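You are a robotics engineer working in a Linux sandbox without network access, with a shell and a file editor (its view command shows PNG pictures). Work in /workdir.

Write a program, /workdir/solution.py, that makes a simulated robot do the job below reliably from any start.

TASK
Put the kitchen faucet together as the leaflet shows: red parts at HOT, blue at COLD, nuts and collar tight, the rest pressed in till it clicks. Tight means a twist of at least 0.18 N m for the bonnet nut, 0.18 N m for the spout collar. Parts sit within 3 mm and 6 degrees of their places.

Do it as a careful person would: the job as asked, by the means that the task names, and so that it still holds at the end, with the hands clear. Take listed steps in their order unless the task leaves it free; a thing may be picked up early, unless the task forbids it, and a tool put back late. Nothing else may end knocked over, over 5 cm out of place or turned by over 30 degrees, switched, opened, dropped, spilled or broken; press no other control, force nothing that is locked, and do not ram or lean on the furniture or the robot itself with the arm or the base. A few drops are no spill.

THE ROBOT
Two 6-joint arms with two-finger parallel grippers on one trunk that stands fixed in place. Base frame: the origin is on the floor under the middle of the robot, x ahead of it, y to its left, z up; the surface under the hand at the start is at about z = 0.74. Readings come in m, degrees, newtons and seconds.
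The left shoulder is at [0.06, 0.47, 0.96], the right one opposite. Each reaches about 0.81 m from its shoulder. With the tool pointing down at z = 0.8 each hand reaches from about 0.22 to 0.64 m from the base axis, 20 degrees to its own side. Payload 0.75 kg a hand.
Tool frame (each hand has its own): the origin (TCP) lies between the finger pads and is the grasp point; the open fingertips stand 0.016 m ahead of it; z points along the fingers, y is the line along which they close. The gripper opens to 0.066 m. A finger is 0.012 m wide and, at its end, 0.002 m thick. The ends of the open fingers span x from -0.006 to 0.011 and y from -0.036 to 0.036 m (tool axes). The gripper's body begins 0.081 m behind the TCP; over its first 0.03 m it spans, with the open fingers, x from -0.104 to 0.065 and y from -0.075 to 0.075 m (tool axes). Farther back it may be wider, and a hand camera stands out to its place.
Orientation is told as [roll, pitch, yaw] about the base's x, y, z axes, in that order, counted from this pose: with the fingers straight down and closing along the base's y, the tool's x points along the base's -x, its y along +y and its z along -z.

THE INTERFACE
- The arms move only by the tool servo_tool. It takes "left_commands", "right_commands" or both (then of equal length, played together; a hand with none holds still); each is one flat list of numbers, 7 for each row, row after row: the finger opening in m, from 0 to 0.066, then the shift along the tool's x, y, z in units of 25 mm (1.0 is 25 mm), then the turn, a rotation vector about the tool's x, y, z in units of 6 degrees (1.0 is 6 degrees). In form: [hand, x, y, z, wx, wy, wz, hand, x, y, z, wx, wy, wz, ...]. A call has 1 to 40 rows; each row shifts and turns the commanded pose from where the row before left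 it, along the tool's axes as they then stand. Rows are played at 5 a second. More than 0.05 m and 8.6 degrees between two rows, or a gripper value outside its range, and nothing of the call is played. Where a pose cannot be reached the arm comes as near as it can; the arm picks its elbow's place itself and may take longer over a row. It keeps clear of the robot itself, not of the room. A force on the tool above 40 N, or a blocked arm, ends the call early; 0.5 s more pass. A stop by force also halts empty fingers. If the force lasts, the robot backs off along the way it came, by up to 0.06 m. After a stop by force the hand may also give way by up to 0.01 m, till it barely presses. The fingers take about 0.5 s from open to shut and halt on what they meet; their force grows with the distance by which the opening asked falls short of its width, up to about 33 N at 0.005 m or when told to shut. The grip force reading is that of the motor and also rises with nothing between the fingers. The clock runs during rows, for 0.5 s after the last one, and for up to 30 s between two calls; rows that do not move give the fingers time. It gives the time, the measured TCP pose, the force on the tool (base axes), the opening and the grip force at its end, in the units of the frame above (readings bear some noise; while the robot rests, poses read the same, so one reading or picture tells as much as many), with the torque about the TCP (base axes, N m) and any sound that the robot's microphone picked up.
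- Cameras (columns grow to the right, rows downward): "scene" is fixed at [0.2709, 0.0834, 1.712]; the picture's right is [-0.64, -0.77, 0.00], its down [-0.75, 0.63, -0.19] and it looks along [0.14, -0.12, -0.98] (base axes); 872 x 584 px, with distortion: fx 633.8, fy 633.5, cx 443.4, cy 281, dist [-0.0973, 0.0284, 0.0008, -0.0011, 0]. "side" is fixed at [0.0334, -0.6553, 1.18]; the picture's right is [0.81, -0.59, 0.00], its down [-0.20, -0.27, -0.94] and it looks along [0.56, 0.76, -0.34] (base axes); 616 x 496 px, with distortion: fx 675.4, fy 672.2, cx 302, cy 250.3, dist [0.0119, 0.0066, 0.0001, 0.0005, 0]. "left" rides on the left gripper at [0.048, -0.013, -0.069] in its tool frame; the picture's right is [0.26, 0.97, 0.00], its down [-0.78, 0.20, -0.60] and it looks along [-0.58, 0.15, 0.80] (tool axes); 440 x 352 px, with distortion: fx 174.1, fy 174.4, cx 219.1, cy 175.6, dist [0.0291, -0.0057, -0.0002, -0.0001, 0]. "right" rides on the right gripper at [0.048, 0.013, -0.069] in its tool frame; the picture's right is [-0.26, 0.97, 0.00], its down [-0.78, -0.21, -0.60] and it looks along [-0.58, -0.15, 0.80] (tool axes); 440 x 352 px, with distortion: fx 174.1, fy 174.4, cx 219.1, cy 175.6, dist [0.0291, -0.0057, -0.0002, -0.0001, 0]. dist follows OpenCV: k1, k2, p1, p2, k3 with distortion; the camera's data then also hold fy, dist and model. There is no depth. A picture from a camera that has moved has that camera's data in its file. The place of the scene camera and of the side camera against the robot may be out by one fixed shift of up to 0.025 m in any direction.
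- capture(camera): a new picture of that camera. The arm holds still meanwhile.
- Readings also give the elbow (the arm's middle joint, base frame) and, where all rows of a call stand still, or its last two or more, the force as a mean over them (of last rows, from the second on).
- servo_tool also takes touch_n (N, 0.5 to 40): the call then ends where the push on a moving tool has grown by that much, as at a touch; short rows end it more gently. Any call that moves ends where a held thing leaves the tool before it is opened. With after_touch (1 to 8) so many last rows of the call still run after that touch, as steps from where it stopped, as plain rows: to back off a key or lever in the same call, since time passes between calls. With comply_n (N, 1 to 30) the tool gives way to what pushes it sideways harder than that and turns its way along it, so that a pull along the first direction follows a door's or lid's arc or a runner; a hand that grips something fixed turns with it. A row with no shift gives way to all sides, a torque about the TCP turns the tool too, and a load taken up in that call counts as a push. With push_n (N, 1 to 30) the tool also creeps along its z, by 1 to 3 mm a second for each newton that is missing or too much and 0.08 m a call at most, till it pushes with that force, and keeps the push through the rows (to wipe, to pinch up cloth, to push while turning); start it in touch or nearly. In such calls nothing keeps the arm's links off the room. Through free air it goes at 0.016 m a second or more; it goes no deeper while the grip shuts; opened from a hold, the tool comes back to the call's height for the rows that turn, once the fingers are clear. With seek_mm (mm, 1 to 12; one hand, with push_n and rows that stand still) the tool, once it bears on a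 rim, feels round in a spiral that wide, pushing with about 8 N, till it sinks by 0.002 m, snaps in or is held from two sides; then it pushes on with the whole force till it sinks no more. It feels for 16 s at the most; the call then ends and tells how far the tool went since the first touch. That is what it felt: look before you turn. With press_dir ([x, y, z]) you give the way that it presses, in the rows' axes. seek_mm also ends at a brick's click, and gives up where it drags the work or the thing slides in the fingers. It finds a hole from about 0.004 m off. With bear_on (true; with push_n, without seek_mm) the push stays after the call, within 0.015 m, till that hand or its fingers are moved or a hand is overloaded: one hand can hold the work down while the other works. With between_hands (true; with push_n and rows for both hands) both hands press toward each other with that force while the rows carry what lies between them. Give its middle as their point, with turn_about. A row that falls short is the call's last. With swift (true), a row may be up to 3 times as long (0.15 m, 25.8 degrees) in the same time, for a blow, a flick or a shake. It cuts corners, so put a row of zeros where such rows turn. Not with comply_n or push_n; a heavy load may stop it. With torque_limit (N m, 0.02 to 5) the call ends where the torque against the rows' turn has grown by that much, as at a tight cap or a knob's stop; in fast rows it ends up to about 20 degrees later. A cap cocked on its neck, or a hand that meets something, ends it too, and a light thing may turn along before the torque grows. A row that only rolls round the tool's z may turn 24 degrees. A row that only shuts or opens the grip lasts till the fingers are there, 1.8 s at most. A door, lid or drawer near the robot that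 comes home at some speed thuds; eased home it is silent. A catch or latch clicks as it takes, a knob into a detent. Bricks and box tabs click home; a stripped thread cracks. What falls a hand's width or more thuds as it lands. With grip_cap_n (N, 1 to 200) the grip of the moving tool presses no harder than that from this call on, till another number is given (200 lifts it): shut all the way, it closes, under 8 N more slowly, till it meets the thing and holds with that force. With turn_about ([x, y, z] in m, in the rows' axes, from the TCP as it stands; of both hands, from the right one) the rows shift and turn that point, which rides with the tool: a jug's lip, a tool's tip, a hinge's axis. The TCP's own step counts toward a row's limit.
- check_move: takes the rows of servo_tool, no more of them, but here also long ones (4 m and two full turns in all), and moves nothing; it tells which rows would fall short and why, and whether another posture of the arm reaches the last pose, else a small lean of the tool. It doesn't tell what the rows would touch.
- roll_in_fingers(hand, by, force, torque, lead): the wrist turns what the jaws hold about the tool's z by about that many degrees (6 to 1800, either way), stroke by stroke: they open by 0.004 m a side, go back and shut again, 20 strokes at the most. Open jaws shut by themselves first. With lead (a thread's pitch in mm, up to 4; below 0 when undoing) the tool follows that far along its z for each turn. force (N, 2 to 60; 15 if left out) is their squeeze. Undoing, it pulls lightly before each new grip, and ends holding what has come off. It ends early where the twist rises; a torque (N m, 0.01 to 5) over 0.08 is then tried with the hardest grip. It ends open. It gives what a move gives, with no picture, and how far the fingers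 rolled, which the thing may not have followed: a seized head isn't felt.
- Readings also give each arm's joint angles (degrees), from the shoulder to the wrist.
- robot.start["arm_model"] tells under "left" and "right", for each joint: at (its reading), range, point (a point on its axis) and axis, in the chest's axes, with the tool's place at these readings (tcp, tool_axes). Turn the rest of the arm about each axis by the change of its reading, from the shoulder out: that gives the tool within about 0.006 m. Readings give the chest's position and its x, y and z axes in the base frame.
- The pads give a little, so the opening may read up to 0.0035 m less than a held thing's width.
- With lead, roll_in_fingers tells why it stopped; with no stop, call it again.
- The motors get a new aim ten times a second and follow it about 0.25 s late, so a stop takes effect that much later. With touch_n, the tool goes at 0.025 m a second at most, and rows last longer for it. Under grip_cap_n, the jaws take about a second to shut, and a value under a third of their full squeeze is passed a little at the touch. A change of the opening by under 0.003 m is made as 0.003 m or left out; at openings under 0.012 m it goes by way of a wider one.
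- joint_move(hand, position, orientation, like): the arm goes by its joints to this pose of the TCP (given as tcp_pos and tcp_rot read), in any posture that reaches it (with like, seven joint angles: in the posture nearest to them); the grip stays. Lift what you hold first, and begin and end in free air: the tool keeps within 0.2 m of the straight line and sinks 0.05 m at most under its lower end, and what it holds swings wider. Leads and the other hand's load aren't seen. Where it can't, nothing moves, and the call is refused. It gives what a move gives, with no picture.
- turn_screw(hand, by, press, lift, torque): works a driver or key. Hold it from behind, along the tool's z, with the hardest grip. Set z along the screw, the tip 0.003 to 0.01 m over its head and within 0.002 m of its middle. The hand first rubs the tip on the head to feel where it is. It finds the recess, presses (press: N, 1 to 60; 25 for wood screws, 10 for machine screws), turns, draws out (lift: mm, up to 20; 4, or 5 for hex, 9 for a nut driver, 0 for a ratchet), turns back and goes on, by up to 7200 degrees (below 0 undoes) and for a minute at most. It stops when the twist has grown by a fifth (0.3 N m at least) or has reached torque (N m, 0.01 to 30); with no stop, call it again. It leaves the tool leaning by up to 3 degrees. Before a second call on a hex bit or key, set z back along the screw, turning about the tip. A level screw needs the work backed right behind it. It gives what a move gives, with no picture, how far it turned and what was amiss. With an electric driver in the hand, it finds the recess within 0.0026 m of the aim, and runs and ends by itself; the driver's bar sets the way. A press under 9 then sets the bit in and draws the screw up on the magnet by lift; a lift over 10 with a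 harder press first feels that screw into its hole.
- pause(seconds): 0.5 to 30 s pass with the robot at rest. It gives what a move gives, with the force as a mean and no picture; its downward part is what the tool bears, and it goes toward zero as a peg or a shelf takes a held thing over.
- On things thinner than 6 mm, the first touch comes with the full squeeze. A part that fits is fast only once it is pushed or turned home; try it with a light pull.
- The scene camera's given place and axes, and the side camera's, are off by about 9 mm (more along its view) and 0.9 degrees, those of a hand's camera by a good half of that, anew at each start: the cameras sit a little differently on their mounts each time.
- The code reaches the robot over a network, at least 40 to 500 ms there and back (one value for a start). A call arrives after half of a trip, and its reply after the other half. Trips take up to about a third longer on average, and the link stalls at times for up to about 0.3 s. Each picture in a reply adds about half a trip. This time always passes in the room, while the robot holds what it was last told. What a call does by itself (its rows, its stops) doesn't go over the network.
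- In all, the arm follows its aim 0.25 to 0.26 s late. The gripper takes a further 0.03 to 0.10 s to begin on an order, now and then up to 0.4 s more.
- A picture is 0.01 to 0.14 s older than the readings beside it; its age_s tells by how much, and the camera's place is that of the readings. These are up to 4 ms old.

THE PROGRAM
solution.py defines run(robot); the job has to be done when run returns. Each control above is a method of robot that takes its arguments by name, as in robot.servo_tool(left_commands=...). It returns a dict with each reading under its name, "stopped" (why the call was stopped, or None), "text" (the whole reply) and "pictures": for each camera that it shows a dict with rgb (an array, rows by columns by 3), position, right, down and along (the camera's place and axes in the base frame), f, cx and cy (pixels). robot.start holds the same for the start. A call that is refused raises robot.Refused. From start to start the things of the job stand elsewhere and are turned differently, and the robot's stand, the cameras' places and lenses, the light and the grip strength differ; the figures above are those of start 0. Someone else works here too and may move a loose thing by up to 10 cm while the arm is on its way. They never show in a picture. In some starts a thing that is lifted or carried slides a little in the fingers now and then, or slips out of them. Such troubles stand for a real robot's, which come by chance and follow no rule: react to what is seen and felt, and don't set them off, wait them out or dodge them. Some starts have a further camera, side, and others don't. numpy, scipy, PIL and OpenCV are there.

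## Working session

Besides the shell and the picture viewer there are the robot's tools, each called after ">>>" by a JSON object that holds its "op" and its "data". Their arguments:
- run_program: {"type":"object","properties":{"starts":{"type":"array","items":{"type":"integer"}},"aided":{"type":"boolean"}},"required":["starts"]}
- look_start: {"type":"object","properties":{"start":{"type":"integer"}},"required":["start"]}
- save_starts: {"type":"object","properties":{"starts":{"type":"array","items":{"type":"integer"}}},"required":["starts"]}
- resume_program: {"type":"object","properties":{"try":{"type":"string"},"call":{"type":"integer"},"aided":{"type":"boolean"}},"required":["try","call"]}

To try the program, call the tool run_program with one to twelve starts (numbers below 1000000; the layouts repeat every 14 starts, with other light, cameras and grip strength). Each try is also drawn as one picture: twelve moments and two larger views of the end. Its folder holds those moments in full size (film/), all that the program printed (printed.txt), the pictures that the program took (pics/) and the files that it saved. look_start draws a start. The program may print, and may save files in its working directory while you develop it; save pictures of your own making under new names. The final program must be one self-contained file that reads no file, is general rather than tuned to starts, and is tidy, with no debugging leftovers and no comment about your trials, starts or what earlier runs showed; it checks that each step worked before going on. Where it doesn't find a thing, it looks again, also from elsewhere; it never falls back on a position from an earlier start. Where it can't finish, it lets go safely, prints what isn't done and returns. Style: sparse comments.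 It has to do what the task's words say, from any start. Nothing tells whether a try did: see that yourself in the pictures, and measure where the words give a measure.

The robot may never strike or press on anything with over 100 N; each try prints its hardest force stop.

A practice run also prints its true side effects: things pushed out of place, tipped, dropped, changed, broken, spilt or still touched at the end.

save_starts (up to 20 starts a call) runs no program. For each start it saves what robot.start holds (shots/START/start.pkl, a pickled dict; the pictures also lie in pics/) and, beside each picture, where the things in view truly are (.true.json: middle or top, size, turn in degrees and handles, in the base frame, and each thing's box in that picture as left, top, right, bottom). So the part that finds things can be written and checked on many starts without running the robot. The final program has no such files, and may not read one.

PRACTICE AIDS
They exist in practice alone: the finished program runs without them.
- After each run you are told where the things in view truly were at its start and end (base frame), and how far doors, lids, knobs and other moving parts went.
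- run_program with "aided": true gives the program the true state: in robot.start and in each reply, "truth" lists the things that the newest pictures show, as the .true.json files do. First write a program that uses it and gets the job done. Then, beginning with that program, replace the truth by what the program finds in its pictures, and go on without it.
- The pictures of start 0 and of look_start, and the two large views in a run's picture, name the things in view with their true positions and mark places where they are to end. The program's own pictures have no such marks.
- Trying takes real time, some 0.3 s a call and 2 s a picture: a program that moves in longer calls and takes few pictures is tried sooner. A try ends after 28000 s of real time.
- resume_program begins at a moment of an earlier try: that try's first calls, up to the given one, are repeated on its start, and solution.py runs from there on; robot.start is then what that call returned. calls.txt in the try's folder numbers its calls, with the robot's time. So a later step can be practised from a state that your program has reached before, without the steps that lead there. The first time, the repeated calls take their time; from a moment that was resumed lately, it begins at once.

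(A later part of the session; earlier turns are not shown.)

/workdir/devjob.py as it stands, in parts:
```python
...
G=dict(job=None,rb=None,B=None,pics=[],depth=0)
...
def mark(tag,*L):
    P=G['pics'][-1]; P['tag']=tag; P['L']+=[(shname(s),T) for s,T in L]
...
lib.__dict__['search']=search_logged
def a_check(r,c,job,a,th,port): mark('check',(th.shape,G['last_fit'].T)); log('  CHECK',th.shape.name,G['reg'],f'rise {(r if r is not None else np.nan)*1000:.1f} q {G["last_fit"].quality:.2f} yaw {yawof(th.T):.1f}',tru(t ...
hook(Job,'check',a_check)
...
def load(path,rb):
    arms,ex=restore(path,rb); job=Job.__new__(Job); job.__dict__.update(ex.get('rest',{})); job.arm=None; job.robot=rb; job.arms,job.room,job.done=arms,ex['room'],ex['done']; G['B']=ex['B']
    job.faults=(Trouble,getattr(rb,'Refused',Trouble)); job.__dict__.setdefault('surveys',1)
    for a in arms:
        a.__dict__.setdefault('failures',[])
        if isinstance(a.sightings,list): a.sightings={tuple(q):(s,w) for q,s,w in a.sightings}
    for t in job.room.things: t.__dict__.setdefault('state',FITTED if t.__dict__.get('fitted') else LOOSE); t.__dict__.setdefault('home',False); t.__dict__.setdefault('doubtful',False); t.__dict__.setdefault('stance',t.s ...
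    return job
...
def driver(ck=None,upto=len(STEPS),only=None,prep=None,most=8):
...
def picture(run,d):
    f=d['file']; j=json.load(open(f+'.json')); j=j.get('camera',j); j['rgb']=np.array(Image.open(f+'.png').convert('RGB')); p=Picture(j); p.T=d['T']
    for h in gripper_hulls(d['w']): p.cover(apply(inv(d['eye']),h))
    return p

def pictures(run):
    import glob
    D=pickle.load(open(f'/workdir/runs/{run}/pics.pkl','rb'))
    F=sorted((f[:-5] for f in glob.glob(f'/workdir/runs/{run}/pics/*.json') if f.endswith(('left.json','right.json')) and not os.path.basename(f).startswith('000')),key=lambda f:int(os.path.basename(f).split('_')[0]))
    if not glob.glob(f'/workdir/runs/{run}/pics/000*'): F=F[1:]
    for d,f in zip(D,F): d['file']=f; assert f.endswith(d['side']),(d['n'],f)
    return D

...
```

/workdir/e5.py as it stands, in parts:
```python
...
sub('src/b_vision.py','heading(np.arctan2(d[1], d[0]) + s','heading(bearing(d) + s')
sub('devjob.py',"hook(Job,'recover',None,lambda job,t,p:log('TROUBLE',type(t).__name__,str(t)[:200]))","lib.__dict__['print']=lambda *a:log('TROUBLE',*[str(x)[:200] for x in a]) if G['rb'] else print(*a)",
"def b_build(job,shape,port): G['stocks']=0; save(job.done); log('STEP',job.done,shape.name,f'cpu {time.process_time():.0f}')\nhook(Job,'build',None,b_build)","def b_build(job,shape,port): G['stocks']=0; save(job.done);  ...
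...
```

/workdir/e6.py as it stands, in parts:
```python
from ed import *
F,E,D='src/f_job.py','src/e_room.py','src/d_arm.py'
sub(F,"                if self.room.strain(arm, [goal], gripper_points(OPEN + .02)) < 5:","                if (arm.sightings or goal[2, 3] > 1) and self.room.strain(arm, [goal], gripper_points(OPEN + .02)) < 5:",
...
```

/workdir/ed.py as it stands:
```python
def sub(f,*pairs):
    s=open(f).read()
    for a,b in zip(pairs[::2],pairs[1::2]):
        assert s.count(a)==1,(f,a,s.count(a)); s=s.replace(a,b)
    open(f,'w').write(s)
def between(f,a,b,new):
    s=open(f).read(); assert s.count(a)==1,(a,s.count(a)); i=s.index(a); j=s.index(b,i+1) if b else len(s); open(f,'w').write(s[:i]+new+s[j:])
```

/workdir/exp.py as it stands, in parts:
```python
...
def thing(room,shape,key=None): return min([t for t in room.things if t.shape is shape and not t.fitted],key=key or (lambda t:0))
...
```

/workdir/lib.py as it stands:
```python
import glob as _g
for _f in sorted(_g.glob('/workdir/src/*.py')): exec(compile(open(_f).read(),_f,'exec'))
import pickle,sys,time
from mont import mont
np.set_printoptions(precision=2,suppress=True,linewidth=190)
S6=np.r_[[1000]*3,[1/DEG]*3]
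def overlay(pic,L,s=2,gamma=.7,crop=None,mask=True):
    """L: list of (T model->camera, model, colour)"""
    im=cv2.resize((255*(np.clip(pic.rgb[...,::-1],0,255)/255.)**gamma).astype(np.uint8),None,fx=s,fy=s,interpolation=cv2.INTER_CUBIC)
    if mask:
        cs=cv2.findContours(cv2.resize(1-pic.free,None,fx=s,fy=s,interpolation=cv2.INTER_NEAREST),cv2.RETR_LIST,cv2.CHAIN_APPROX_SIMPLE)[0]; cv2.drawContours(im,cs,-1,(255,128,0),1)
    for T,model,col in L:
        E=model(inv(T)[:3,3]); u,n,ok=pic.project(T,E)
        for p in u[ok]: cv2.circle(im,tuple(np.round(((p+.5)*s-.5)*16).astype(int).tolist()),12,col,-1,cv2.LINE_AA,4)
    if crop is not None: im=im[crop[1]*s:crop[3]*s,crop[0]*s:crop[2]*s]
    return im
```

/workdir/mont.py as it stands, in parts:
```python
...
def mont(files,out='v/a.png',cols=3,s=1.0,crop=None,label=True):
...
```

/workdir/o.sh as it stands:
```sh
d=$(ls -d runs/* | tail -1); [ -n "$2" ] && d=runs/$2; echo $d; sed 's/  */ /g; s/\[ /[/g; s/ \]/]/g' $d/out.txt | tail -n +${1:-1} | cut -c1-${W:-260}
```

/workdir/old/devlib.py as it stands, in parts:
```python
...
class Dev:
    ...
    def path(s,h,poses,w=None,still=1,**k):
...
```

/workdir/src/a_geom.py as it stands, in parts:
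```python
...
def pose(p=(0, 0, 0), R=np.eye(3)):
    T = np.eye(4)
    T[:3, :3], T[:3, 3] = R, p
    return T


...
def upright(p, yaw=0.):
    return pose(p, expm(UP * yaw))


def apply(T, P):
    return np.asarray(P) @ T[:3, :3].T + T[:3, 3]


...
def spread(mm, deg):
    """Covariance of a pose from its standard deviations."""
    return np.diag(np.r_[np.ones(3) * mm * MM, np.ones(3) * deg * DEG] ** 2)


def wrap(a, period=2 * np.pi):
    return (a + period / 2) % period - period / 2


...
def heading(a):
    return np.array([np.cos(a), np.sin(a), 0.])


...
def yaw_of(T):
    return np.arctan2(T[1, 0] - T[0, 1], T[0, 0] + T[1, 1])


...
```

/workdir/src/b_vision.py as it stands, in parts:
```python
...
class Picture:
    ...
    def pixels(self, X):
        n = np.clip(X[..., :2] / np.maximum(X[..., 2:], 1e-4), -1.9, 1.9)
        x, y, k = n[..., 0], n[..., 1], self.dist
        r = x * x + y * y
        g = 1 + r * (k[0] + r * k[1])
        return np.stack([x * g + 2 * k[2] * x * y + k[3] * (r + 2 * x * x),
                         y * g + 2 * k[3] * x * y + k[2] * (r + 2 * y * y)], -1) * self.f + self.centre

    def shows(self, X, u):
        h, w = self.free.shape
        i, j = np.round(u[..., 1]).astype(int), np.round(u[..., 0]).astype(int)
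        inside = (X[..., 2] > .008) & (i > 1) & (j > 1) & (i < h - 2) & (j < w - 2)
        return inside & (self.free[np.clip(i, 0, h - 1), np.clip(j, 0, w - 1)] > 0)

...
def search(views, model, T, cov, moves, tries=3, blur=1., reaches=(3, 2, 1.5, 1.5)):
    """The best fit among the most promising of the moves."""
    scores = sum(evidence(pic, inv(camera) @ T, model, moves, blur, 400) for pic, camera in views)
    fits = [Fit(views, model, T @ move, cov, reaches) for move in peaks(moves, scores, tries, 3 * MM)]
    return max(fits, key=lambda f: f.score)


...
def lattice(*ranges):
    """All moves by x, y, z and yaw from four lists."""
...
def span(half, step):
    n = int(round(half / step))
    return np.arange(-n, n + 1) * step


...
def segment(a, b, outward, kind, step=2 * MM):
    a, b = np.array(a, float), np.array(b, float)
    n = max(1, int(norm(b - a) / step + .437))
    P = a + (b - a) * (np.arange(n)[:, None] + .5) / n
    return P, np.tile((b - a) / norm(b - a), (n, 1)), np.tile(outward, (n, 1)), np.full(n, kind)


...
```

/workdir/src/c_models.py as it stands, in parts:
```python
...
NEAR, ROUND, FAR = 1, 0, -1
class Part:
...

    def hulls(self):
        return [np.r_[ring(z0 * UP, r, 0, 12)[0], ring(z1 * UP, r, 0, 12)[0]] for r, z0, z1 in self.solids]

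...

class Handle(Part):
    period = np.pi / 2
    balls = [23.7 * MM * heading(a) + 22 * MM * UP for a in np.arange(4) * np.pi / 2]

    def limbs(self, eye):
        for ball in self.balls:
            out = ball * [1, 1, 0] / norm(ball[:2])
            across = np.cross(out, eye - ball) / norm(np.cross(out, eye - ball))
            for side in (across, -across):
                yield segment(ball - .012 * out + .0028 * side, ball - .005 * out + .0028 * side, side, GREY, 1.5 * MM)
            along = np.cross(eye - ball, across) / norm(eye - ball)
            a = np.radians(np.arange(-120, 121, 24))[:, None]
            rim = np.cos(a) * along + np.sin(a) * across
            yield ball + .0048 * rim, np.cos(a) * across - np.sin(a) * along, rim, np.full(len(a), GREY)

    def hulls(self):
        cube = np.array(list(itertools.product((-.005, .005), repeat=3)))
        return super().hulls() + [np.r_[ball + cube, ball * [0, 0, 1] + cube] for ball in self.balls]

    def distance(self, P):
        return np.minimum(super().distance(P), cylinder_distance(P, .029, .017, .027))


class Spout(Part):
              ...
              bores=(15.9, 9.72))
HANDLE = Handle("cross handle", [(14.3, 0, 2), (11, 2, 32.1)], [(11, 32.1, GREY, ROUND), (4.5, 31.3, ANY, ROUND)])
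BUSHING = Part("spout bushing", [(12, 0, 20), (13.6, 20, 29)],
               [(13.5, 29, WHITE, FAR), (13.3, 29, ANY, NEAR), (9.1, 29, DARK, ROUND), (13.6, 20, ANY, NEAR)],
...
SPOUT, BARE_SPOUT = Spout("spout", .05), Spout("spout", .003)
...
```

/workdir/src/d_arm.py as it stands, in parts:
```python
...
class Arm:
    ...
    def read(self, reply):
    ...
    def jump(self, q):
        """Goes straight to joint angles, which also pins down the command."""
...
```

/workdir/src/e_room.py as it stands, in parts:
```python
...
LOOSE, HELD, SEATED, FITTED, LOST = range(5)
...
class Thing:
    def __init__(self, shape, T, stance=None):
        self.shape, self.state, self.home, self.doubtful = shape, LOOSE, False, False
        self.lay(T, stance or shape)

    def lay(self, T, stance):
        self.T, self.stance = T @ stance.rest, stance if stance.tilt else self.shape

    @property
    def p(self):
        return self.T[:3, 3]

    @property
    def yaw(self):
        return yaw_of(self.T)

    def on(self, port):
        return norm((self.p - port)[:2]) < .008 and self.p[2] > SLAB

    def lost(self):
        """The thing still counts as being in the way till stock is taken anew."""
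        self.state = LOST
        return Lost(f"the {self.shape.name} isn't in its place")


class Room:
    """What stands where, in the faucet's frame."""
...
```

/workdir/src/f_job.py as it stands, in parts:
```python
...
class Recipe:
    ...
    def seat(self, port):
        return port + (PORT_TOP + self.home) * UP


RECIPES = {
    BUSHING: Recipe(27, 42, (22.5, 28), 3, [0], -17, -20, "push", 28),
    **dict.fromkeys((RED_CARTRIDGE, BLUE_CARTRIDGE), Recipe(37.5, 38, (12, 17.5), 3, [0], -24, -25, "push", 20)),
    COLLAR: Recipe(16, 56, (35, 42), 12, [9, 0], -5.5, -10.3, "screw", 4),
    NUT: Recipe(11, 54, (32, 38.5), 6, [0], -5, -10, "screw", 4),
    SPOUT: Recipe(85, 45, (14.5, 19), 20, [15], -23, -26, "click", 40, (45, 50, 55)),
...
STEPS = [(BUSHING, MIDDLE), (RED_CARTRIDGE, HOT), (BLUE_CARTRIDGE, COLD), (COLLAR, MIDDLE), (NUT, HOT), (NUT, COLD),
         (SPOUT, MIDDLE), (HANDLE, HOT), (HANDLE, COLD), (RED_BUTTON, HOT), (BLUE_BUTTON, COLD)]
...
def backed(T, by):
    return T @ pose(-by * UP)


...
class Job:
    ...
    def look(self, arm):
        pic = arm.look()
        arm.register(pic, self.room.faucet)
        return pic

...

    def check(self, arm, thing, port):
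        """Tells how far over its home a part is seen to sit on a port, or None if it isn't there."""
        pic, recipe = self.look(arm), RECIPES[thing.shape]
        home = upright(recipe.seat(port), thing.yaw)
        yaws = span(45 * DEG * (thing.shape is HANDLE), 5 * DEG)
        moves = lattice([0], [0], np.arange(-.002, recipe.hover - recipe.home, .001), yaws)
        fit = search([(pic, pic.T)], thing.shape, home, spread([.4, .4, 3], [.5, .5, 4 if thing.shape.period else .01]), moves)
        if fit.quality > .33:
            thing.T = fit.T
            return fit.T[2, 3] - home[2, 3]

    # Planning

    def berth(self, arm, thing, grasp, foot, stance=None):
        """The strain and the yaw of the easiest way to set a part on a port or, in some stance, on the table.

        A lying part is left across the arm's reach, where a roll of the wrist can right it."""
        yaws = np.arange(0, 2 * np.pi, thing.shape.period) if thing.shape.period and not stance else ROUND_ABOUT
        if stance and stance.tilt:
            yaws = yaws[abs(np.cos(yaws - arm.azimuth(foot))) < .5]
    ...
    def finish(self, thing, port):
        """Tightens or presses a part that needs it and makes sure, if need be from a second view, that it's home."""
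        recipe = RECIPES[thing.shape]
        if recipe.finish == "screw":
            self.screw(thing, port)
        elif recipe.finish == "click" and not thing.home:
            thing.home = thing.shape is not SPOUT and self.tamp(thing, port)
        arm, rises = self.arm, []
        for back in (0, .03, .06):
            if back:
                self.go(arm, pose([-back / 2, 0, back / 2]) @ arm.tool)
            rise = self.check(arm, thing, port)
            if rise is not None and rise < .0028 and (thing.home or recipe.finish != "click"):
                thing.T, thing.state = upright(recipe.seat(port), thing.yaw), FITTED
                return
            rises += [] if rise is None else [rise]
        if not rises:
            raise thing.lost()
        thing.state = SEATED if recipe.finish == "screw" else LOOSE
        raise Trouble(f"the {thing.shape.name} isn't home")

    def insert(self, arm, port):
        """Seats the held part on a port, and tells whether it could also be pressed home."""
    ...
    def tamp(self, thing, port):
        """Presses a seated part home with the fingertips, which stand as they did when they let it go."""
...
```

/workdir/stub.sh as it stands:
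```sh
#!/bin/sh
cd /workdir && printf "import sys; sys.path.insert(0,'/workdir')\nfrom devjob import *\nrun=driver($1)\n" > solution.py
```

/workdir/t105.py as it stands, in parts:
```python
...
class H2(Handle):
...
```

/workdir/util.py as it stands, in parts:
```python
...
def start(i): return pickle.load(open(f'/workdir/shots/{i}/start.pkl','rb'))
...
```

```bash
cd /workdir && cat > t106.py <<'EOF'
from devjob import *
import glob,devjob,re
exec(open('t105.py').read().split('S=[]')[0].split('import glob,devjob')[1])
def mk(R,rb,rs,k,extra=[]):
    m=H2("h",[(14.3,0,2),(11,2,32.1)],[(11,32.1,GREY,ROUND),(4.5,31.3,ANY,ROUND)]+extra); m.rb,m.rs,m.k=rb*MM,rs*MM,k; m.bb=[R*MM*heading(a)+22*MM*UP for a in np.arange(4)*np.pi/2]; return m
S={'locate':[],'inspect':[]}
for run in sorted(os.path.basename(r) for r in glob.glob('runs/04[46]_*')):
    out=open(f'runs/{run}/out.txt').read().split('\n')
    for d in pictures(run):
        if d['tag'] in S and d['L'] and d['L'][0][0]=='HANDLE':
            line=next((l for l in out if l.startswith(f"{d['n']} ") and d['tag'] in l and 'true-est' in l),None)
            if not line: continue
            t=line.split('true-est')[1]; e=np.array(t.split('[')[1].split(']')[0].split(),float); ty=float(t.split('yaw')[1].split()[0]); tilt=float(t.split('tilt')[1])
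            if tilt<3: S[d['tag']].append((picture(run,d),d['L'][0][1],e,ty))
rng=np.random.default_rng(0)
for tag in S:
  print(tag,len(S[tag]))
  for args in ((23.7,4.8,2.8,GREY),(24,6,4,ANY),(24,6,4,GREY),(24,5.7,3.8,ANY)):
    m=mk(*args); E=[];Q=[];QF=[]
    for pic,T,e,ty in S[tag]:
        p=T[:3,3]+e*MM; T0=upright(T[:3,3]+np.r_[rng.normal(0,.7,2),0]*MM,(ty+rng.normal(0,2))*DEG)
        cov=spread([3,3,.3],[.3,.3,8]) if tag=='locate' else spread([1.5,1.5,1.5],[.7,.7,2])
        f=Fit([(pic,pic.T)],m,T0,cov); E.append([*((f.T[:3,3]-p)*1000),wrap(yaw_of(f.T)/DEG-ty,90)]); Q.append(f.quality)
        QF.append(Fit([(pic,pic.T)],m,pose(.04*heading(rng.uniform(0,7)))@T0,cov).quality)
    E=np.array(E); print('  ',args,'mean',E.mean(0),'sd',E.std(0),'max',abs(E).max(0),f'q {np.mean(Q):.2f} {np.min(Q):.2f} false {np.mean(QF):.2f} {np.max(QF):.2f}')
EOF
python t106.py
```

```text
locate 133
   (23.7, 4.8, 2.8, 4) mean [-0.06 -0.74  0.04 -0.2 ] sd [0.81 1.79 0.18 2.1 ] max [2.44 6.35 0.5  4.86] q 0.57 0.43 false 0.14 0.32
   (24, 6, 4, 0) mean [-0.11 -0.72  0.02 -0.04] sd [0.8  1.77 0.19 1.1 ] max [2.27 6.22 0.5  6.03] q 0.57 0.37 false 0.14 0.33
   (24, 6, 4, 4) mean [-0.13 -0.72  0.03 -0.1 ] sd [0.8  1.79 0.19 2.06] max [2.23 7.02 0.51 7.89] q 0.55 0.33 false 0.15 0.39
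   (24, 5.7, 3.8, 0) mean [-0.14 -0.75  0.04  0.03] sd [0.79 1.7  0.19 0.75] max [2.02 5.82 0.5  2.66] q 0.63 0.46 false 0.15 0.45
inspect 106
   (23.7, 4.8, 2.8, 4) mean [-0.66 -0.05  1.08  0.02] sd [0.96 1.33 1.19 1.94] max [3.56 4.17 4.88 3.68] q 0.60 0.30 false 0.21 0.45
   (24, 6, 4, 0) mean [-0.52 -0.01  0.86 -0.07] sd [1.07 1.32 1.2  1.39] max [4.16 5.74 5.71 4.55] q 0.58 0.21 false 0.20 0.47
   (24, 6, 4, 4) mean [-0.39  0.01  0.78  0.11] sd [1.02 1.32 1.19 1.57] max [3.12 6.45 5.71 6.37] q 0.58 0.30 false 0.20 0.43
   (24, 5.7, 3.8, 0) mean [-0.49 -0.08  0.87 -0.03] sd [1.05 1.38 1.08 1.27] max [4.57 6.35 5.14 4.62] q 0.62 0.26 false 0.21 0.45
```

```bash
cd /workdir && cat > /tmp/e.py <<'EOF'
import sys; sys.path.insert(0,'/workdir')
from ed import *
between('src/c_models.py','class Handle(Part):','    def hulls(self):\n        cube','''class Handle(Part):
    """A cross handle, whose balls and spokes show edges of some kind at some radii."""

    period = np.pi / 2
    balls = [23.8 * MM * heading(a) + 22 * MM * UP for a in np.arange(4) * np.pi / 2]

    def __init__(self, ball, spoke, kind):
        super().__init__("cross handle", [(14.3, 0, 2), (11, 2, 32.1)], [(11, 32.1, GREY, ROUND), (4.5, 31.3, ANY, ROUND)])
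        self.ball, self.spoke, self.kind = ball * MM, spoke * MM, kind

    def limbs(self, eye):
        for ball in self.balls:
            out = ball * [1, 1, 0] / norm(ball[:2])
            across = np.cross(out, eye - ball) / norm(np.cross(out, eye - ball))
            for side in (across, -across):
                end = ball + self.spoke * side
                yield segment(end - .012 * out, end - .005 * out, side, self.kind, 1.5 * MM)
            along = np.cross(eye - ball, across) / norm(eye - ball)
            a = np.radians(np.arange(-120, 121, 24))[:, None]
            rim = np.cos(a) * along + np.sin(a) * across
            yield ball + self.ball * rim, np.cos(a) * across - np.sin(a) * along, rim, np.full(len(a), self.kind)

''')
sub('src/c_models.py','''HANDLE = Handle("cross handle", [(14.3, 0, 2), (11, 2, 32.1)], [(11, 32.1, GREY, ROUND), (4.5, 31.3, ANY, ROUND)])
''','''HANDLE, RAISED_HANDLE = Handle(4.8, 2.8, GREY), Handle(5.9, 3.9, ANY)  # near the table, the chrome's outline mirrors the wood
''')
between('src/f_job.py','    def check(self','    # Planning','''    def check(self, arm, thing, port):
        """Tells how far over its home a part is seen to sit on a port, or None if it isn't there."""
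        pic, recipe, crossed = self.look(arm), RECIPES[thing.shape], thing.shape is HANDLE
        model, cov = RAISED_HANDLE if crossed else thing.shape, spread([.4, .4, 3], [.5, .5, 4 if thing.shape.period else .01])
        moves = lattice([0], [0], np.arange(-.002, recipe.hover - recipe.home, .001), span(6 * DEG * crossed, 3 * DEG))
        homes = [upright(recipe.seat(port), thing.yaw + turn) for turn in span(45 * DEG * crossed, 15 * DEG)]
        fit = max((search([(pic, pic.T)], model, home, cov, moves) for home in homes), key=lambda f: f.score)
        if fit.quality > .33:
            thing.T = fit.T @ upright(0, -np.pi / 2 * round(yaw_of(inv(thing.T) @ fit.T) / (np.pi / 2)))
            return fit.T[2, 3] - recipe.seat(port)[2]

''')
sub('src/f_job.py',
'''        elif recipe.finish == "click" and not thing.home:
            thing.home = thing.shape is not SPOUT and self.tamp(thing, port)
''','''        elif recipe.finish == "click" and not thing.home and thing.shape is not SPOUT:
            self.check(self.arm, thing, port)
            thing.home = thing.skew < 4 * DEG and self.tamp(thing, port)
''',
'''rise < .0028 and (thing.home''','''rise < .0028 and thing.skew < 6 * DEG and (thing.home''')
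sub('src/e_room.py','''    def on(self, port):''','''    @property
    def skew(self):
        """How far a handle is from square."""
        return abs(wrap(self.yaw, np.pi / 2)) * (self.shape is HANDLE)

    def on(self, port):''')
sub('devjob.py',"""def a_check(r,c,job,a,th,port): mark('check',(th.shape,G['last_fit'].T));""","""def a_check(r,c,job,a,th,port): mark('check',(th.shape,th.T));""")
open('devjob.py','a').write('''
def revive(ck,shape,prep=None,upto=len(STEPS)):
    """Goes on from a moment of an unaided try, with the calibration of an aided one."""
    def p(job,i):
        if not G.get('revived'):
            G['revived']=1
            for a in job.arms: a.opening=a.width if a.width>.01 else .04; a.jump(a.q)
            if shape: next(t for t in job.room.things if t.shape is shape and t.state==LOOSE).state=LOST
            if prep: prep(job)
    G['revived']=0
    return driver(ck,upto,prep=p,most=4)
''')
sub('devjob.py',"job.__dict__.setdefault('surveys',1)","job.__dict__.setdefault('surveys',1); job.room.__dict__.setdefault('astray',set())")
open('stub.sh','w').write('''#!/bin/sh
cd /workdir && printf "import sys; sys.path.insert(0,'/workdir')\\nfrom devjob import *\\nrun=${2:-driver}($1)\\n" > solution.py
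''')
EOF
python /tmp/e.py && python -c "import devjob" && ./stub.sh "'/workdir/runs/046_start201/ck_1.pkl',RED_CARTRIDGE,upto=2" revive && cat solution.py; sed -n 78,88p runs/045_start201/calls.txt;  sed -n 88,96p runs/045_start206/calls.txt; sed -n 183,190p runs/045_start205/calls.txt
```

```text
import sys; sys.path.insert(0,'/workdir')
from devjob import *
run=revive('/workdir/runs/046_start201/ck_1.pkl',RED_CARTRIDGE,upto=2)
78 174.3 s servo_tool
79 174.3 s capture
80 177.5 s servo_tool
81 178.3 s joint_move
82 179.5 s servo_tool
83 181.7 s servo_tool
84 184.8 s servo_tool
85 184.9 s capture
86 189.2 s servo_tool
87 189.3 s capture
88 195.9 s servo_tool
88 199.7 s servo_tool
89 200.0 s capture
90 203.3 s servo_tool
91 204.3 s joint_move
92 205.9 s servo_tool
93 208.3 s servo_tool
94 211.3 s servo_tool
95 211.6 s capture
96 216.6 s servo_tool
183 370.7 s capture
184 375.0 s servo_tool
185 375.9 s joint_move
186 377.3 s servo_tool
187 379.6 s servo_tool
188 382.6 s servo_tool
189 382.8 s capture
190 387.5 s servo_tool
```

>>> {"op": "resume_program", "data": {"try": "045_start201", "call": 84, "aided": true}}

```text
start 201: the program ran to its end; ended at 349 s after 72 calls; force stops 0; side effects: none; picture: runs/047_start201/film.png
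truly, at the start (base frame, m): red valve cartridge middle [0.399, 0.23, 0.772], turned -84.0 degrees; blue valve cartridge middle [0.453, 0.236, 0.772], turned -84.0 degrees; spout bushing middle [0.397, -0.251, 0.778], turned -88.0 degrees; bonnet nut middle [0.309, 0.246, 0.749], turned -77.0 degrees; bonnet nut middle [0.314, 0.146, 0.749], turned -72.0 degrees; cross handle middle [0.413, 0.045, 0.756], turned -101.0 degrees; cross handle middle [0.358, -0.063, 0.756], turned -107.0 degrees; red index button middle [0.503, 0.241, 0.76], turned -84.0 degrees; blue index button middle [0.548, 0.246, 0.76], turned -84.0 degrees; spout collar middle [0.331, 0.059, 0.752], turned -89.0 degrees; gooseneck spout middle [0.49, -0.213, 0.852], turned -88.0 degrees; spout board middle [0.473, -0.231, 0.762], turned -88.0 degrees; cartridge board middle [0.471, 0.238, 0.749], turned -84.0 degrees
truly, at the end (base frame, m): red valve cartridge middle [0.51, 0.101, 0.838], turned -99.0 degrees; blue valve cartridge middle [0.452, 0.236, 0.772], turned -84.0 degrees; spout bushing middle [0.509, -0.001, 0.829], turned -28.0 degrees; bonnet nut middle [0.309, 0.246, 0.749], turned -77.0 degrees; bonnet nut middle [0.314, 0.146, 0.749], turned -72.0 degrees; cross handle middle [0.413, 0.045, 0.756], turned -101.0 degrees; cross handle middle [0.358, -0.063, 0.756], turned -107.0 degrees; red index button middle [0.502, 0.241, 0.76], turned -84.0 degrees; blue index button middle [0.547, 0.246, 0.76], turned -84.0 degrees; spout collar middle [0.331, 0.059, 0.752], turned -89.0 degrees; gooseneck spout middle [0.49, -0.212, 0.852], turned -88.0 degrees; spout board middle [0.472, -0.231, 0.762], turned -88.0 degrees; cartridge board middle [0.47, 0.238, 0.749], turned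 -84.0 degrees
done 2
```

```bash
cd /workdir && W=330 sh o.sh 1 | grep -v "way \|FINAL\|push" | head -20; cat >> devjob.py <<'EOF'

def seated_handle(job):
    a=job.arms[1]; th=next(t for t in job.room.things if t.shape is HANDLE and t.state==LOOSE); r=RECIPES[HANDLE]
    th.lay(upright(COLD+(PORT_TOP+r.rest)*UP),HANDLE); th.state,th.home=SEATED,False; job.arm=a
    a.held=inv(backed(a.tool,-.03))@th.T
def by_start(cases):
    def run(robot):
        p=np.array(robot.start['pictures']['scene']['position']) if 'scene' in robot.start.get('pictures',{}) else None
        key=open('/workdir/case.txt').read().split()
        open('/workdir/case.txt','w').write(' '.join(key[1:]))
        cases[key[0]]()(robot)
    return run
EOF
echo "206 205 204" > case.txt
cat > solution.py <<'EOF'
import sys; sys.path.insert(0,'/workdir')
from devjob import *
run=by_start({'206':lambda:revive('/workdir/runs/046_start206/ck_1.pkl',RED_CARTRIDGE,upto=2),
'205':lambda:revive('/workdir/runs/046_start205/ck_3.pkl',COLLAR,upto=4),
'204':lambda:revive('/workdir/runs/046_start204/ck_8.pkl',None,seated_handle,upto=9)})
EOF
sed -n 974,980p runs/045_start204/calls.txt
```

```text
runs/047_start201
67 t186 STEP 1 red cartridge cpu 0
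100 t254 stock 16 pics: cartridge board [-40.1 237.7 740.5], spout board [-36.9 -231.2 740.3], spout [36.1 -209.7 742.1], bonnet nut [-195.1 146.2 740.2], bonnet nut [-200.6 245.3 740.2], spout collar [-179.3 58.9 740.0], cross handle [-151.6 -63.1 740.0], cross handle [-96.3 45.0 740.3], red cartridge [-90.1 206.9 759.3], blue 
100 t254 TRUTH red valve cartridge [-90.0 207.2 786.0] t0, blue valve cartridge [-58.0 236.2 772.0] t0, spout bushing [-0.5 -0.7 829.0] t0, bonnet nut [-201.0 245.9 749.0] t0, bonnet nut [-195.8 145.9 749.0] t0, cross handle [-96.6 45.1 756.0] t0, cross handle [-151.4 -63.0 756.0] t0, red index button [-8.0 241.3 760.0] t0, blue
107 t304 EXAMINE red cartridge 3 views -> tilt 0 [-89.9 207.4 759.0] | true-est [-0.0 -0.3 -1.0] yaw 5 tilt 0
107 t304 pick left red cartridge [-89.9 207.4 759.0] az -30 lean 20 strain 0.3
109 t312 locate reg[-0.0 0.0 0.1] q 0.60 s 78 alt [2.9] d [-0.1 0.1 0.0] | true-est [0.1 -0.3 -1.0] yaw 5 tilt 0
111 t314 locate reg[-0.0 0.1 0.1] q 0.58 s 76 alt [] d [-0.4 0.1 -0.0] | true-est [0.5 -0.5 -0.9] yaw 5 tilt 0
113 t316 locate reg[0.1 0.2 -0.1] q 0.57 s 75 alt [] d [0.3 -0.1 0.0] | true-est [0.1 -0.4 -0.8] yaw 5 tilt 0
115 t320 grip l F[-3.9 2.2 1.7] Mz 0.05 w 14.3 33.0 
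118 t324 inspect reg[-0.1 -0.0 0.1] q 0.63 s 62 d [-0.8 0.1 0.3 0.4 -0.2 -0.1] w 14.3 foot[-90.8 106.2 -38.7] tilt[0.1 0.4] | true-est [-0.1 0.4 -1.3] yaw 6 tilt 1
120 t327 inspect reg[0.3 -0.2 0.3] q 0.55 s 57 d [0.2 0.1 -0.5 -0.1 0.0 0.1] w 14.3 foot[-2.6 0.8 14.2] tilt[0.1 -0.3] | true-est [0.8 -0.1 -1.2] yaw -10 tilt 1
123 t330 inspect reg[0.0 -0.1 -0.0] q 0.63 s 62 d [-0.1 -0.0 0.4 -0.0 0.0 -0.0] w 14.3 foot[0.4 -0.1 1.7] tilt[0.1 0.0] | true-est [-0.1 -0.1 -0.7] yaw -9 tilt 1
133 t344 CHECK red cartridge reg[-0.2 0.0 0.0] rise 0.3 q 0.65 yaw -15.4 | true-est [0.3 -0.3 0.0] yaw -9 tilt 0
137 t348 END done 2 cpu 146
974 1739.8 s servo_tool
975 1740.6 s joint_move
976 1742.0 s servo_tool
977 1744.1 s servo_tool
978 1746.6 s servo_tool
979 1746.7 s capture
980 1749.2 s servo_tool
```

>>> {"op": "resume_program", "data": {"try": "045_start206", "call": 94, "aided": true}}

```text
start 206: the program ran to its end; ended at 795 s after 181 calls; force stops 0; side effects: none; picture: runs/048_start206/film.png
truly, at the start (base frame, m): red valve cartridge middle [0.432, 0.237, 0.772], turned -83.0 degrees; blue valve cartridge middle [0.486, 0.244, 0.772], turned -83.0 degrees; spout bushing middle [0.453, -0.255, 0.778], turned -88.0 degrees; bonnet nut middle [0.326, 0.236, 0.749], turned -86.0 degrees; bonnet nut middle [0.32, 0.078, 0.749], turned -104.0 degrees; cross handle middle [0.392, -0.086, 0.756], turned -108.0 degrees; cross handle middle [0.316, -0.23, 0.756], turned -106.0 degrees; red index button middle [0.536, 0.25, 0.76], turned -83.0 degrees; blue index button middle [0.58, 0.256, 0.76], turned -83.0 degrees; spout collar middle [0.418, 0.1, 0.752], turned -91.0 degrees; gooseneck spout middle [0.546, -0.217, 0.852], turned -88.0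 degrees; spout board middle [0.529, -0.236, 0.762], turned -88.0 degrees; cartridge board middle [0.503, 0.246, 0.749], turned -83.0 degrees; faucet leaflet middle [0.726, 0.048, 0.873], turned -90.0 degrees
truly, at the end (base frame, m): red valve cartridge middle [0.42, 0.253, 0.771], turned -136.0 degrees; blue valve cartridge middle [0.484, 0.245, 0.772], turned -83.0 degrees; spout bushing middle [0.51, 0.0, 0.829], turned -29.0 degrees; bonnet nut middle [0.326, 0.236, 0.749], turned -86.0 degrees; bonnet nut middle [0.32, 0.078, 0.749], turned -104.0 degrees; cross handle middle [0.392, -0.086, 0.756], turned -108.0 degrees; cross handle middle [0.316, -0.23, 0.756], turned -106.0 degrees; red index button middle [0.534, 0.251, 0.76], turned -83.0 degrees; blue index button middle [0.579, 0.256, 0.76], turned -83.0 degrees; spout collar middle [0.418, 0.1, 0.752], turned -91.0 degrees; gooseneck spout middle [0.547, -0.217, 0.852], turned -88.0 degrees; cartridge board middle [0.502, 0.247, 0.749], turned -83.0 degrees; spout board middle [0.529, -0.235, 0.762], turned -88.0 degrees
GAVE UP dev: enough surveys
done 1
```

>>> {"op": "resume_program", "data": {"try": "045_start205", "call": 188, "aided": true}}

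```text
start 205: the program ran to its end; ended at 992 s after 199 calls; force stops 0; side effects: none; picture: runs/049_start205/film.png
truly, at the start (base frame, m): red valve cartridge middle [0.416, 0.257, 0.772], turned -92.0 degrees; blue valve cartridge middle [0.471, 0.255, 0.772], turned -92.0 degrees; spout bushing middle [0.4, -0.236, 0.778], turned -85.0 degrees; bonnet nut middle [0.427, 0.128, 0.749], turned -73.0 degrees; bonnet nut middle [0.337, 0.136, 0.749], turned -77.0 degrees; cross handle middle [0.342, -0.071, 0.756], turned -118.0 degrees; cross handle middle [0.3, -0.219, 0.756], turned -69.0 degrees; red index button middle [0.52, 0.252, 0.76], turned -92.0 degrees; blue index button middle [0.565, 0.25, 0.76], turned -92.0 degrees; spout collar middle [0.405, 0.016, 0.752], turned -69.0 degrees; gooseneck spout middle [0.491, -0.194, 0.852], turned -85.0 degrees; spout board middle [0.474, -0.213, 0.762], turned -85.0 degrees; cartridge board middle [0.488, 0.254, 0.749], turned -92.0 degrees; faucet leaflet middle [0.715, 0.016, 0.873], turned -89.0 degrees
truly, at the end (base frame, m): red valve cartridge middle [0.51, 0.102, 0.838], turned -105.0 degrees; blue valve cartridge middle [0.51, -0.102, 0.838], turned 165.0 degrees; spout bushing middle [0.51, 0.0, 0.829], turned -29.0 degrees; bonnet nut middle [0.427, 0.128, 0.749], turned -73.0 degrees; bonnet nut middle [0.337, 0.136, 0.749], turned -77.0 degrees; cross handle middle [0.342, -0.071, 0.756], turned -118.0 degrees; cross handle middle [0.3, -0.219, 0.756], turned -69.0 degrees; red index button middle [0.52, 0.253, 0.76], turned -93.0 degrees; blue index button middle [0.565, 0.251, 0.76], turned -93.0 degrees; spout collar middle [0.425, -0.027, 0.76],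 turned 126.0 degrees; gooseneck spout middle [0.491, -0.194, 0.852], turned -85.0 degrees; spout board middle [0.474, -0.213, 0.762], turned -85.0 degrees; cartridge board middle [0.487, 0.255, 0.749], turned -93.0 degrees
GAVE UP dev: enough surveys
done 3
```

>>> {"op": "resume_program", "data": {"try": "045_start204", "call": 977, "aided": true}}

```text
start 204: the program ran to its end; ended at 1817 s after 61 calls; force stops 0; side effects: none; picture: runs/050_start204/film.png
truly, at the start (base frame, m): red valve cartridge middle [0.415, 0.28, 0.772], turned -89.0 degrees; blue valve cartridge middle [0.47, 0.281, 0.772], turned -89.0 degrees; spout bushing middle [0.345, -0.274, 0.778], turned -92.0 degrees; bonnet nut middle [0.349, 0.188, 0.749], turned -97.0 degrees; bonnet nut middle [0.29, 0.046, 0.749], turned -72.0 degrees; cross handle middle [0.416, 0.013, 0.756], turned -74.0 degrees; cross handle middle [0.307, -0.061, 0.756], turned -65.0 degrees; red index button middle [0.52, 0.282, 0.76], turned -89.0 degrees; blue index button middle [0.565, 0.283, 0.76], turned -89.0 degrees; spout collar middle [0.396, 0.118, 0.752], turned -66.0 degrees; gooseneck spout middle [0.441, -0.243, 0.852], turned -92.0 degrees; cartridge board middle [0.487, 0.281, 0.749], turned -89.0 degrees; spout board middle [0.422, -0.261, 0.762], turned -92.0 degrees
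truly, at the end (base frame, m): red valve cartridge middle [0.51, 0.102, 0.838], turned -90.0 degrees; blue valve cartridge middle [0.51, -0.102, 0.838], turned -120.0 degrees; spout bushing middle [0.51, 0.0, 0.829], turned -107.0 degrees; bonnet nut middle [0.51, 0.101, 0.834], turned -101.0 degrees; bonnet nut middle [0.51, -0.102, 0.834], turned -89.0 degrees; cross handle middle [0.51, 0.101, 0.866], turned 180.0 degrees; cross handle middle [0.51, -0.102, 0.866], turned -89.0 degrees; red index button middle [0.516, 0.282, 0.76], turned -89.0 degrees; blue index button middle [0.29, 0.126, 0.748], turned -90.0 degrees; spout collar middle [0.51, 0.0, 0.837], turned -100.0 degrees; gooseneck spout middle [0.455, -0.001, 0.918], turned -89.0 degrees; spout board middle [0.418, -0.263, 0.762], turned -93.0 degrees; cartridge board middle [0.484, 0.281, 0.749], turned -89.0 degrees
done 9
```

```bash
cd /workdir
for r in 048_start206 049_start205; do W=900 sh o.sh 1 $r | grep -v "way \|FINAL\|push\|TRUTH" | sed 's/cartridge board.*spout \[[^]]*\],//' | cut -c1-420 | head -14; grep TRUTH runs/$r/out.txt | head -1 | tr ',' '\n' | grep "red valve\|collar"; done; W=200 sh o.sh 1 050_start204 | grep -v "way \|FINAL\|TRUTH" | head -40
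```

```text
runs/048_start206
75 t213 STEP 1 red cartridge cpu 1
108 t289 stock 16 pics:  bonnet nut [-188.9 78.0 739.9], bonnet nut [-183.3 235.8 740.0], spout collar [-91.5 99.3 740.1], cross handle [-117.0 -86.0 740.0], cross handle [-192.6 -229.6 740.0], blue cartridge [-25.2 244.5 744.1], red button [23.6 250.3 753.0], blue button [69.0 255.4 753.0]
142 t402 stock 32 pics:  bonnet nut [-188.9 78.1 739.9], bonnet nut [-183.3 235.6 739.7], spout collar [-91.5 99.3 740.1], cross handle [-192.6 -229.8 740.0], cross handle [-117.1 -85.9 740.1], blue cartridge [-25.1 244.5 744.1], red button [23.8 250.1 753.0], blue button [69.1 255.5 753.0]
142 t402 TROUBLE red cartridge: no red cartridge in sight
176 t515 stock 16 pics:  bonnet nut [-189.1 78.2 739.9], bonnet nut [-182.8 235.1 740.1], spout collar [-91.5 99.4 740.4], cross handle [-192.3 -229.8 740.1], cross handle [-117.1 -86.2 740.2], blue cartridge [-25.1 244.5 744.3], red button [23.6 250.0 753.0], blue button [68.8 255.3 753.0]
210 t627 stock 32 pics:  bonnet nut [-189.0 78.1 740.0], bonnet nut [-183.1 235.2 740.2], spout collar [-91.5 99.3 740.3], cross handle [-192.5 -229.7 740.2], cross handle [-117.1 -85.8 740.2], red cartridge [-80.5 224.0 766.5] TILT 84, blue cartridge [-25.1 244.4 744.3], red button [23.5 250.2 753.0], blue button [69.1 255.9 753.0]
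217 t678 TROUBLE red cartridge: the red cartridge isn't in its place
250 t759 stock 16 pics:  bonnet nut [-188.9 78.3 740.0], bonnet nut [-183.2 235.2 740.0], spout collar [-91.4 99.2 740.2], cross handle [-192.8 -229.7 740.1], cross handle [-117.1 -85.8 740.1], blue cartridge [-25.2 244.1 744.2], red button [23.3 250.1 753.0], blue button [68.4 255.5 753.1]
250 t759 GAVE UP dev: enough surveys
254 t794 END done 1 cpu 932
108 t289 TRUTH red valve cartridge [-89.4 252.9 771.0] t68
 spout collar [-91.4 99.9 752.0] t0
runs/049_start205
163 t384 STEP 3 spout collar cpu 1
196 t456 stock 16 pics:  bonnet nut [-172.1 135.8 739.9], bonnet nut [-82.3 127.7 740.2], spout collar [-93.4 -34.4 760.3] TILT 90, cross handle [-167.4 -71.4 740.0], cross handle [-208.6 -218.4 739.9], red button [9.3 252.6 753.0], blue button [55.4 250.7 753.0]
203 t504 EXAMINE spout collar 3 views -> tilt 90 [-92.1 -34.9 759.1] | true-est [7.7 8.0 -27.1] yaw 216 tilt 90
203 t504 TROUBLE spout collar: the spout collar is out of reach
236 t581 stock 16 pics:  bonnet nut [-172.1 135.9 739.8], bonnet nut [-82.3 127.8 740.0], spout collar [-93.9 -34.7 760.9] TILT 90, cross handle [-208.6 -218.6 739.9], cross handle [-167.8 -71.5 740.1], red button [9.4 252.4 753.0], blue button [54.9 250.4 753.1]
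243 t630 EXAMINE spout collar 3 views -> tilt 90 [-92.3 -35.1 759.1] | true-est [8.0 8.1 -27.1] yaw 216 tilt 90
243 t630 TROUBLE spout collar: the spout collar is out of reach
276 t706 stock 16 pics:  bonnet nut [-172.1 135.8 740.0], bonnet nut [-82.4 127.6 740.1], spout collar [-94.4 -34.6 760.5] TILT 90, cross handle [-208.4 -218.9 740.0], cross handle [-167.3 -71.4 740.0], red button [9.4 252.4 752.9], blue button [54.9 250.8 753.0]
283 t754 EXAMINE spout collar 3 views -> tilt 90 [-95.0 -34.6 760.8] | true-est [10.6 7.6 -28.8] yaw 216 tilt 90
283 t754 TROUBLE spout collar: the spout collar is out of reach
316 t831 stock 16 pics:  bonnet nut [-172.1 135.8 739.9], bonnet nut [-82.3 127.8 739.9], spout collar [-75.3 -20.2 760.5] TILT 90, cross handle [-167.3 -71.3 740.0], cross handle [-208.7 -218.6 740.0], red button [9.2 252.6 752.9], blue button [55.4 251.1 753.0]
323 t879 EXAMINE spout collar 3 views -> tilt 90 [-94.6 -34.6 760.4] | true-est [10.3 7.7 -28.4] yaw 216 tilt 90
323 t879 TROUBLE spout collar: the spout collar is out of reach
196 t456 TRUTH red valve cartridge [0.5 102.2 838.0] t0
 spout collar [-84.4 -26.9 760.0] t90
runs/050_start204
786 t1746 STEP 8 cross handle cpu 1
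787 t1746 CHECK cross handle reg[0.1 0.1 0.4] rise 2.0 q 0.64 yaw 37.0 | true-est [-0.8 -1.1 2.3] yaw 42 tilt 0
788 t1746 CHECK cross handle reg[0.1 -0.0 0.1] rise 1.9 q 0.52 yaw 37.3 | true-est [-0.8 -1.1 2.3] yaw 42 tilt 0
790 t1748 CHECK cross handle reg[0.0 -0.1 -0.1] rise 1.6 q 0.62 yaw 40.4 | true-est [-0.8 -1.1 2.3] yaw 42 tilt 0
792 t1749 CHECK cross handle reg[0.0 0.0 0.0] rise 2.0 q 0.67 yaw 42.3 | true-est [-0.8 -1.1 2.3] yaw 42 tilt 0
792 t1749 TROUBLE cross handle: the cross handle isn't home
792 t1749 pick right cross handle [0.0 -101.6 851.7] az 87 lean 28 strain 1.1
794 t1754 locate reg[0.3 0.0 -0.3] q 0.68 s 90 alt [2.9 2.8] d [-0.0 0.0 3.0] | true-est [-0.7 -1.1 0.2] yaw 42 tilt 0
796 t1757 locate reg[0.1 0.1 0.0] q 0.70 s 91 alt [] d [-0.1 0.1 0.2] | true-est [-0.6 -1.1 0.3] yaw 42 tilt 0
802 t1764 locate reg[-0.2 0.3 -0.1] q 0.71 s 92 alt [] d [0.1 -0.1 -0.6] | true-est [-0.7 -1.1 0.2] yaw 42 tilt 0
805 t1769 grip r F[-1.5 -0.1 -3.1] Mz 0.00 w 21.3 32.1 
806 t1771 push 0 r F[1.1 1.1 -5.1] Mz 0.03 w 21.3 foot[0.9 -1.1 34.9] tilt[0.0 0.4] yaw 44.5 
807 t1773 push 0 r F[-0.5 -0.1 -4.3] Mz 0.07 w 21.3 foot[1.5 -1.3 55.5] tilt[0.0 0.4] yaw 44.6 
808 t1773 inspect reg[0.1 -0.2 -0.0] q 0.70 s 62 d [-0.6 0.0 -0.1 0.2 -0.1 0.3] w 21.3 foot[1.4 -0.7 56.0] tilt[0.0 0.2] yaw 44.2 | true-est [-1.2 -1.4 0.0] yaw 46 tilt 0
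810 t1776 inspect reg[-0.0 -0.4 0.1] q 0.58 s 52 d [0.1 -0.0 -0.1 0.2 0.0 0.5] w 21.3 foot[-1.8 0.3 46.4] tilt[0.4 0.1] yaw -0.5 | true-est [-1.0 -1.4 -0.4] yaw 1 tilt 0
816 t1782 inspect reg[-0.1 -0.1 0.1] q 0.60 s 54 d [0.3 -0.0 -0.5 -0.1 -0.0 -0.1] w 21.3 foot[0.0 -0.9 33.7] tilt[0.2 0.1] yaw 0.2 | true-est [-0.8 -1.2 -0.7] yaw 2 tilt 0
821 t1787 inspect reg[-0.1 -0.1 -0.1] q 0.55 s 48 d [-0.2 -0.0 0.4 -0.0 0.0 0.0] w 21.3 foot[-0.4 -0.3 31.3] tilt[0.2 0.0] yaw 0.3 | true-est [-1.3 -0.8 -0.3] yaw 2 tilt 0
826 t1791 inspect reg[0.0 0.1 -0.0] q 0.61 s 54 d [0.1 0.0 -0.1 0.0 -0.0 -0.0] w 21.3 foot[0.0 0.1 32.8] tilt[-0.1 0.2] yaw 0.3 | true-est [-0.8 -1.2 0.2] yaw 2 tilt 0
827 t1793 push 0 r F[0.1 0.3 2.7] Mz 0.10 w 21.3 foot[-0.6 0.4 29.6] tilt[0.1 -0.2] yaw -0.1 
828 t1794 push 3 r F[3.2 1.8 2.0] Mz 0.07 w 21.3 foot[-1.9 -1.6 27.3] tilt[0.3 0.2] yaw -0.3 
829 t1796 push 0 r F[-1.3 -0.6 3.0] Mz -0.03 w 21.3 foot[-0.9 -1.2 19.1] tilt[0.2 0.1] yaw -0.1 
830 t1797 push 4 r F[-2.3 -2.8 6.4] Mz -0.07 w 21.3 foot[-0.5 -1.2 17.9] tilt[0.0 0.0] yaw -0.2 
831 t1798 push 8 r F[4.7 2.7 9.1] Mz 0.01 w 21.3 foot[-0.5 -1.2 17.8] tilt[0.0 0.0] yaw -0.2 
832 t1799 push 12 r F[5.0 3.0 11.0] Mz -0.04 w 21.3 foot[-0.4 -1.4 17.6] tilt[0.0 0.1] yaw -0.1 
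833 t1801 push 16 r F[1.7 2.1 15.2] Mz -0.10 w 21.3 foot[-0.5 -1.5 17.4] tilt[0.3 0.3] yaw -0.1 
834 t1802 push 20 r F[4.1 2.8 17.7] Mz -0.08 w 21.3 foot[-0.9 -1.4 16.9] tilt[0.4 0.2] yaw -0.2 
835 t1803 push 24 r F[11.4 7.9 20.3] Mz 0.02 w 21.3 foot[-0.9 -1.6 16.5] tilt[0.4 0.3] yaw -0.1 
836 t1804 push 28 r F[10.7 7.2 21.6] Mz -0.04 w 21.3 foot[-0.8 -1.7 16.3] tilt[0.5 0.4] yaw -0.1 
837 t1806 push 32 r F[13.5 11.3 22.1] Mz -0.10 w 21.3 foot[-0.8 -1.5 15.1] tilt[0.6 0.4] yaw -0.0 snap
838 t1808 push 0 r F[4.6 2.5 3.0] Mz -0.08 w 21.3 foot[0.2 0.2 14.6] tilt[0.1 -0.0] yaw -0.0 
841 t1812 CHECK cross handle reg[0.1 0.1 0.1] rise 0.6 q 0.56 yaw 1.5 | true-est [-0.8 -1.1 0.3] yaw 1 tilt 0
845 t1816 END done 9 cpu 6
```

```bash
cd /workdir && cat > t107.py <<'EOF'
from devjob import *
ims=[]
for run,c in (('048_start206',[-.0894,.2529,.771]),('049_start205',[-.0844,-.0269,.76])):
    D=[d for d in pictures(run) if d['tag']=='examine' or 0][:3] or []
    A=pictures(run); A.sort(key=lambda d:norm(d['T'][:3,3]-c)); k=0; used=[]
    for d in A:
        pic=picture(run,d); X=apply(inv(pic.T),[c]); u=pic.pixels(X)
        if pic.shows(X,u)[0] and 45<u[0,0]<395 and 45<u[0,1]<307 and k<4 and all(norm(d['T'][:3,3]-p)>.04 for p in used):
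            used.append(d['T'][:3,3]); u=u[0].astype(int); k+=1
            ims.append(overlay(pic,[],5,crop=(u[0]-45,u[1]-45,u[0]+45,u[1]+45)))
mont(ims,cols=4)
EOF
python t107.py
```

```text
Traceback (most recent call last):
  File "/workdir/t107.py", line 4, in <module>
    D=[d for d in pictures(run) if d['tag']=='examine' or 0][:3] or []
                  ~~~~~~~~^^^^^
  File "/workdir/devjob.py", line 161, in pictures
    for d,f in zip(D,F): d['file']=f; assert f.endswith(d['side']),(d['n'],f)
                                             ~~~~~~~~~~^^^^^^^^^^^
AssertionError: (91, '/workdir/runs/048_start206/pics/140_right')
```

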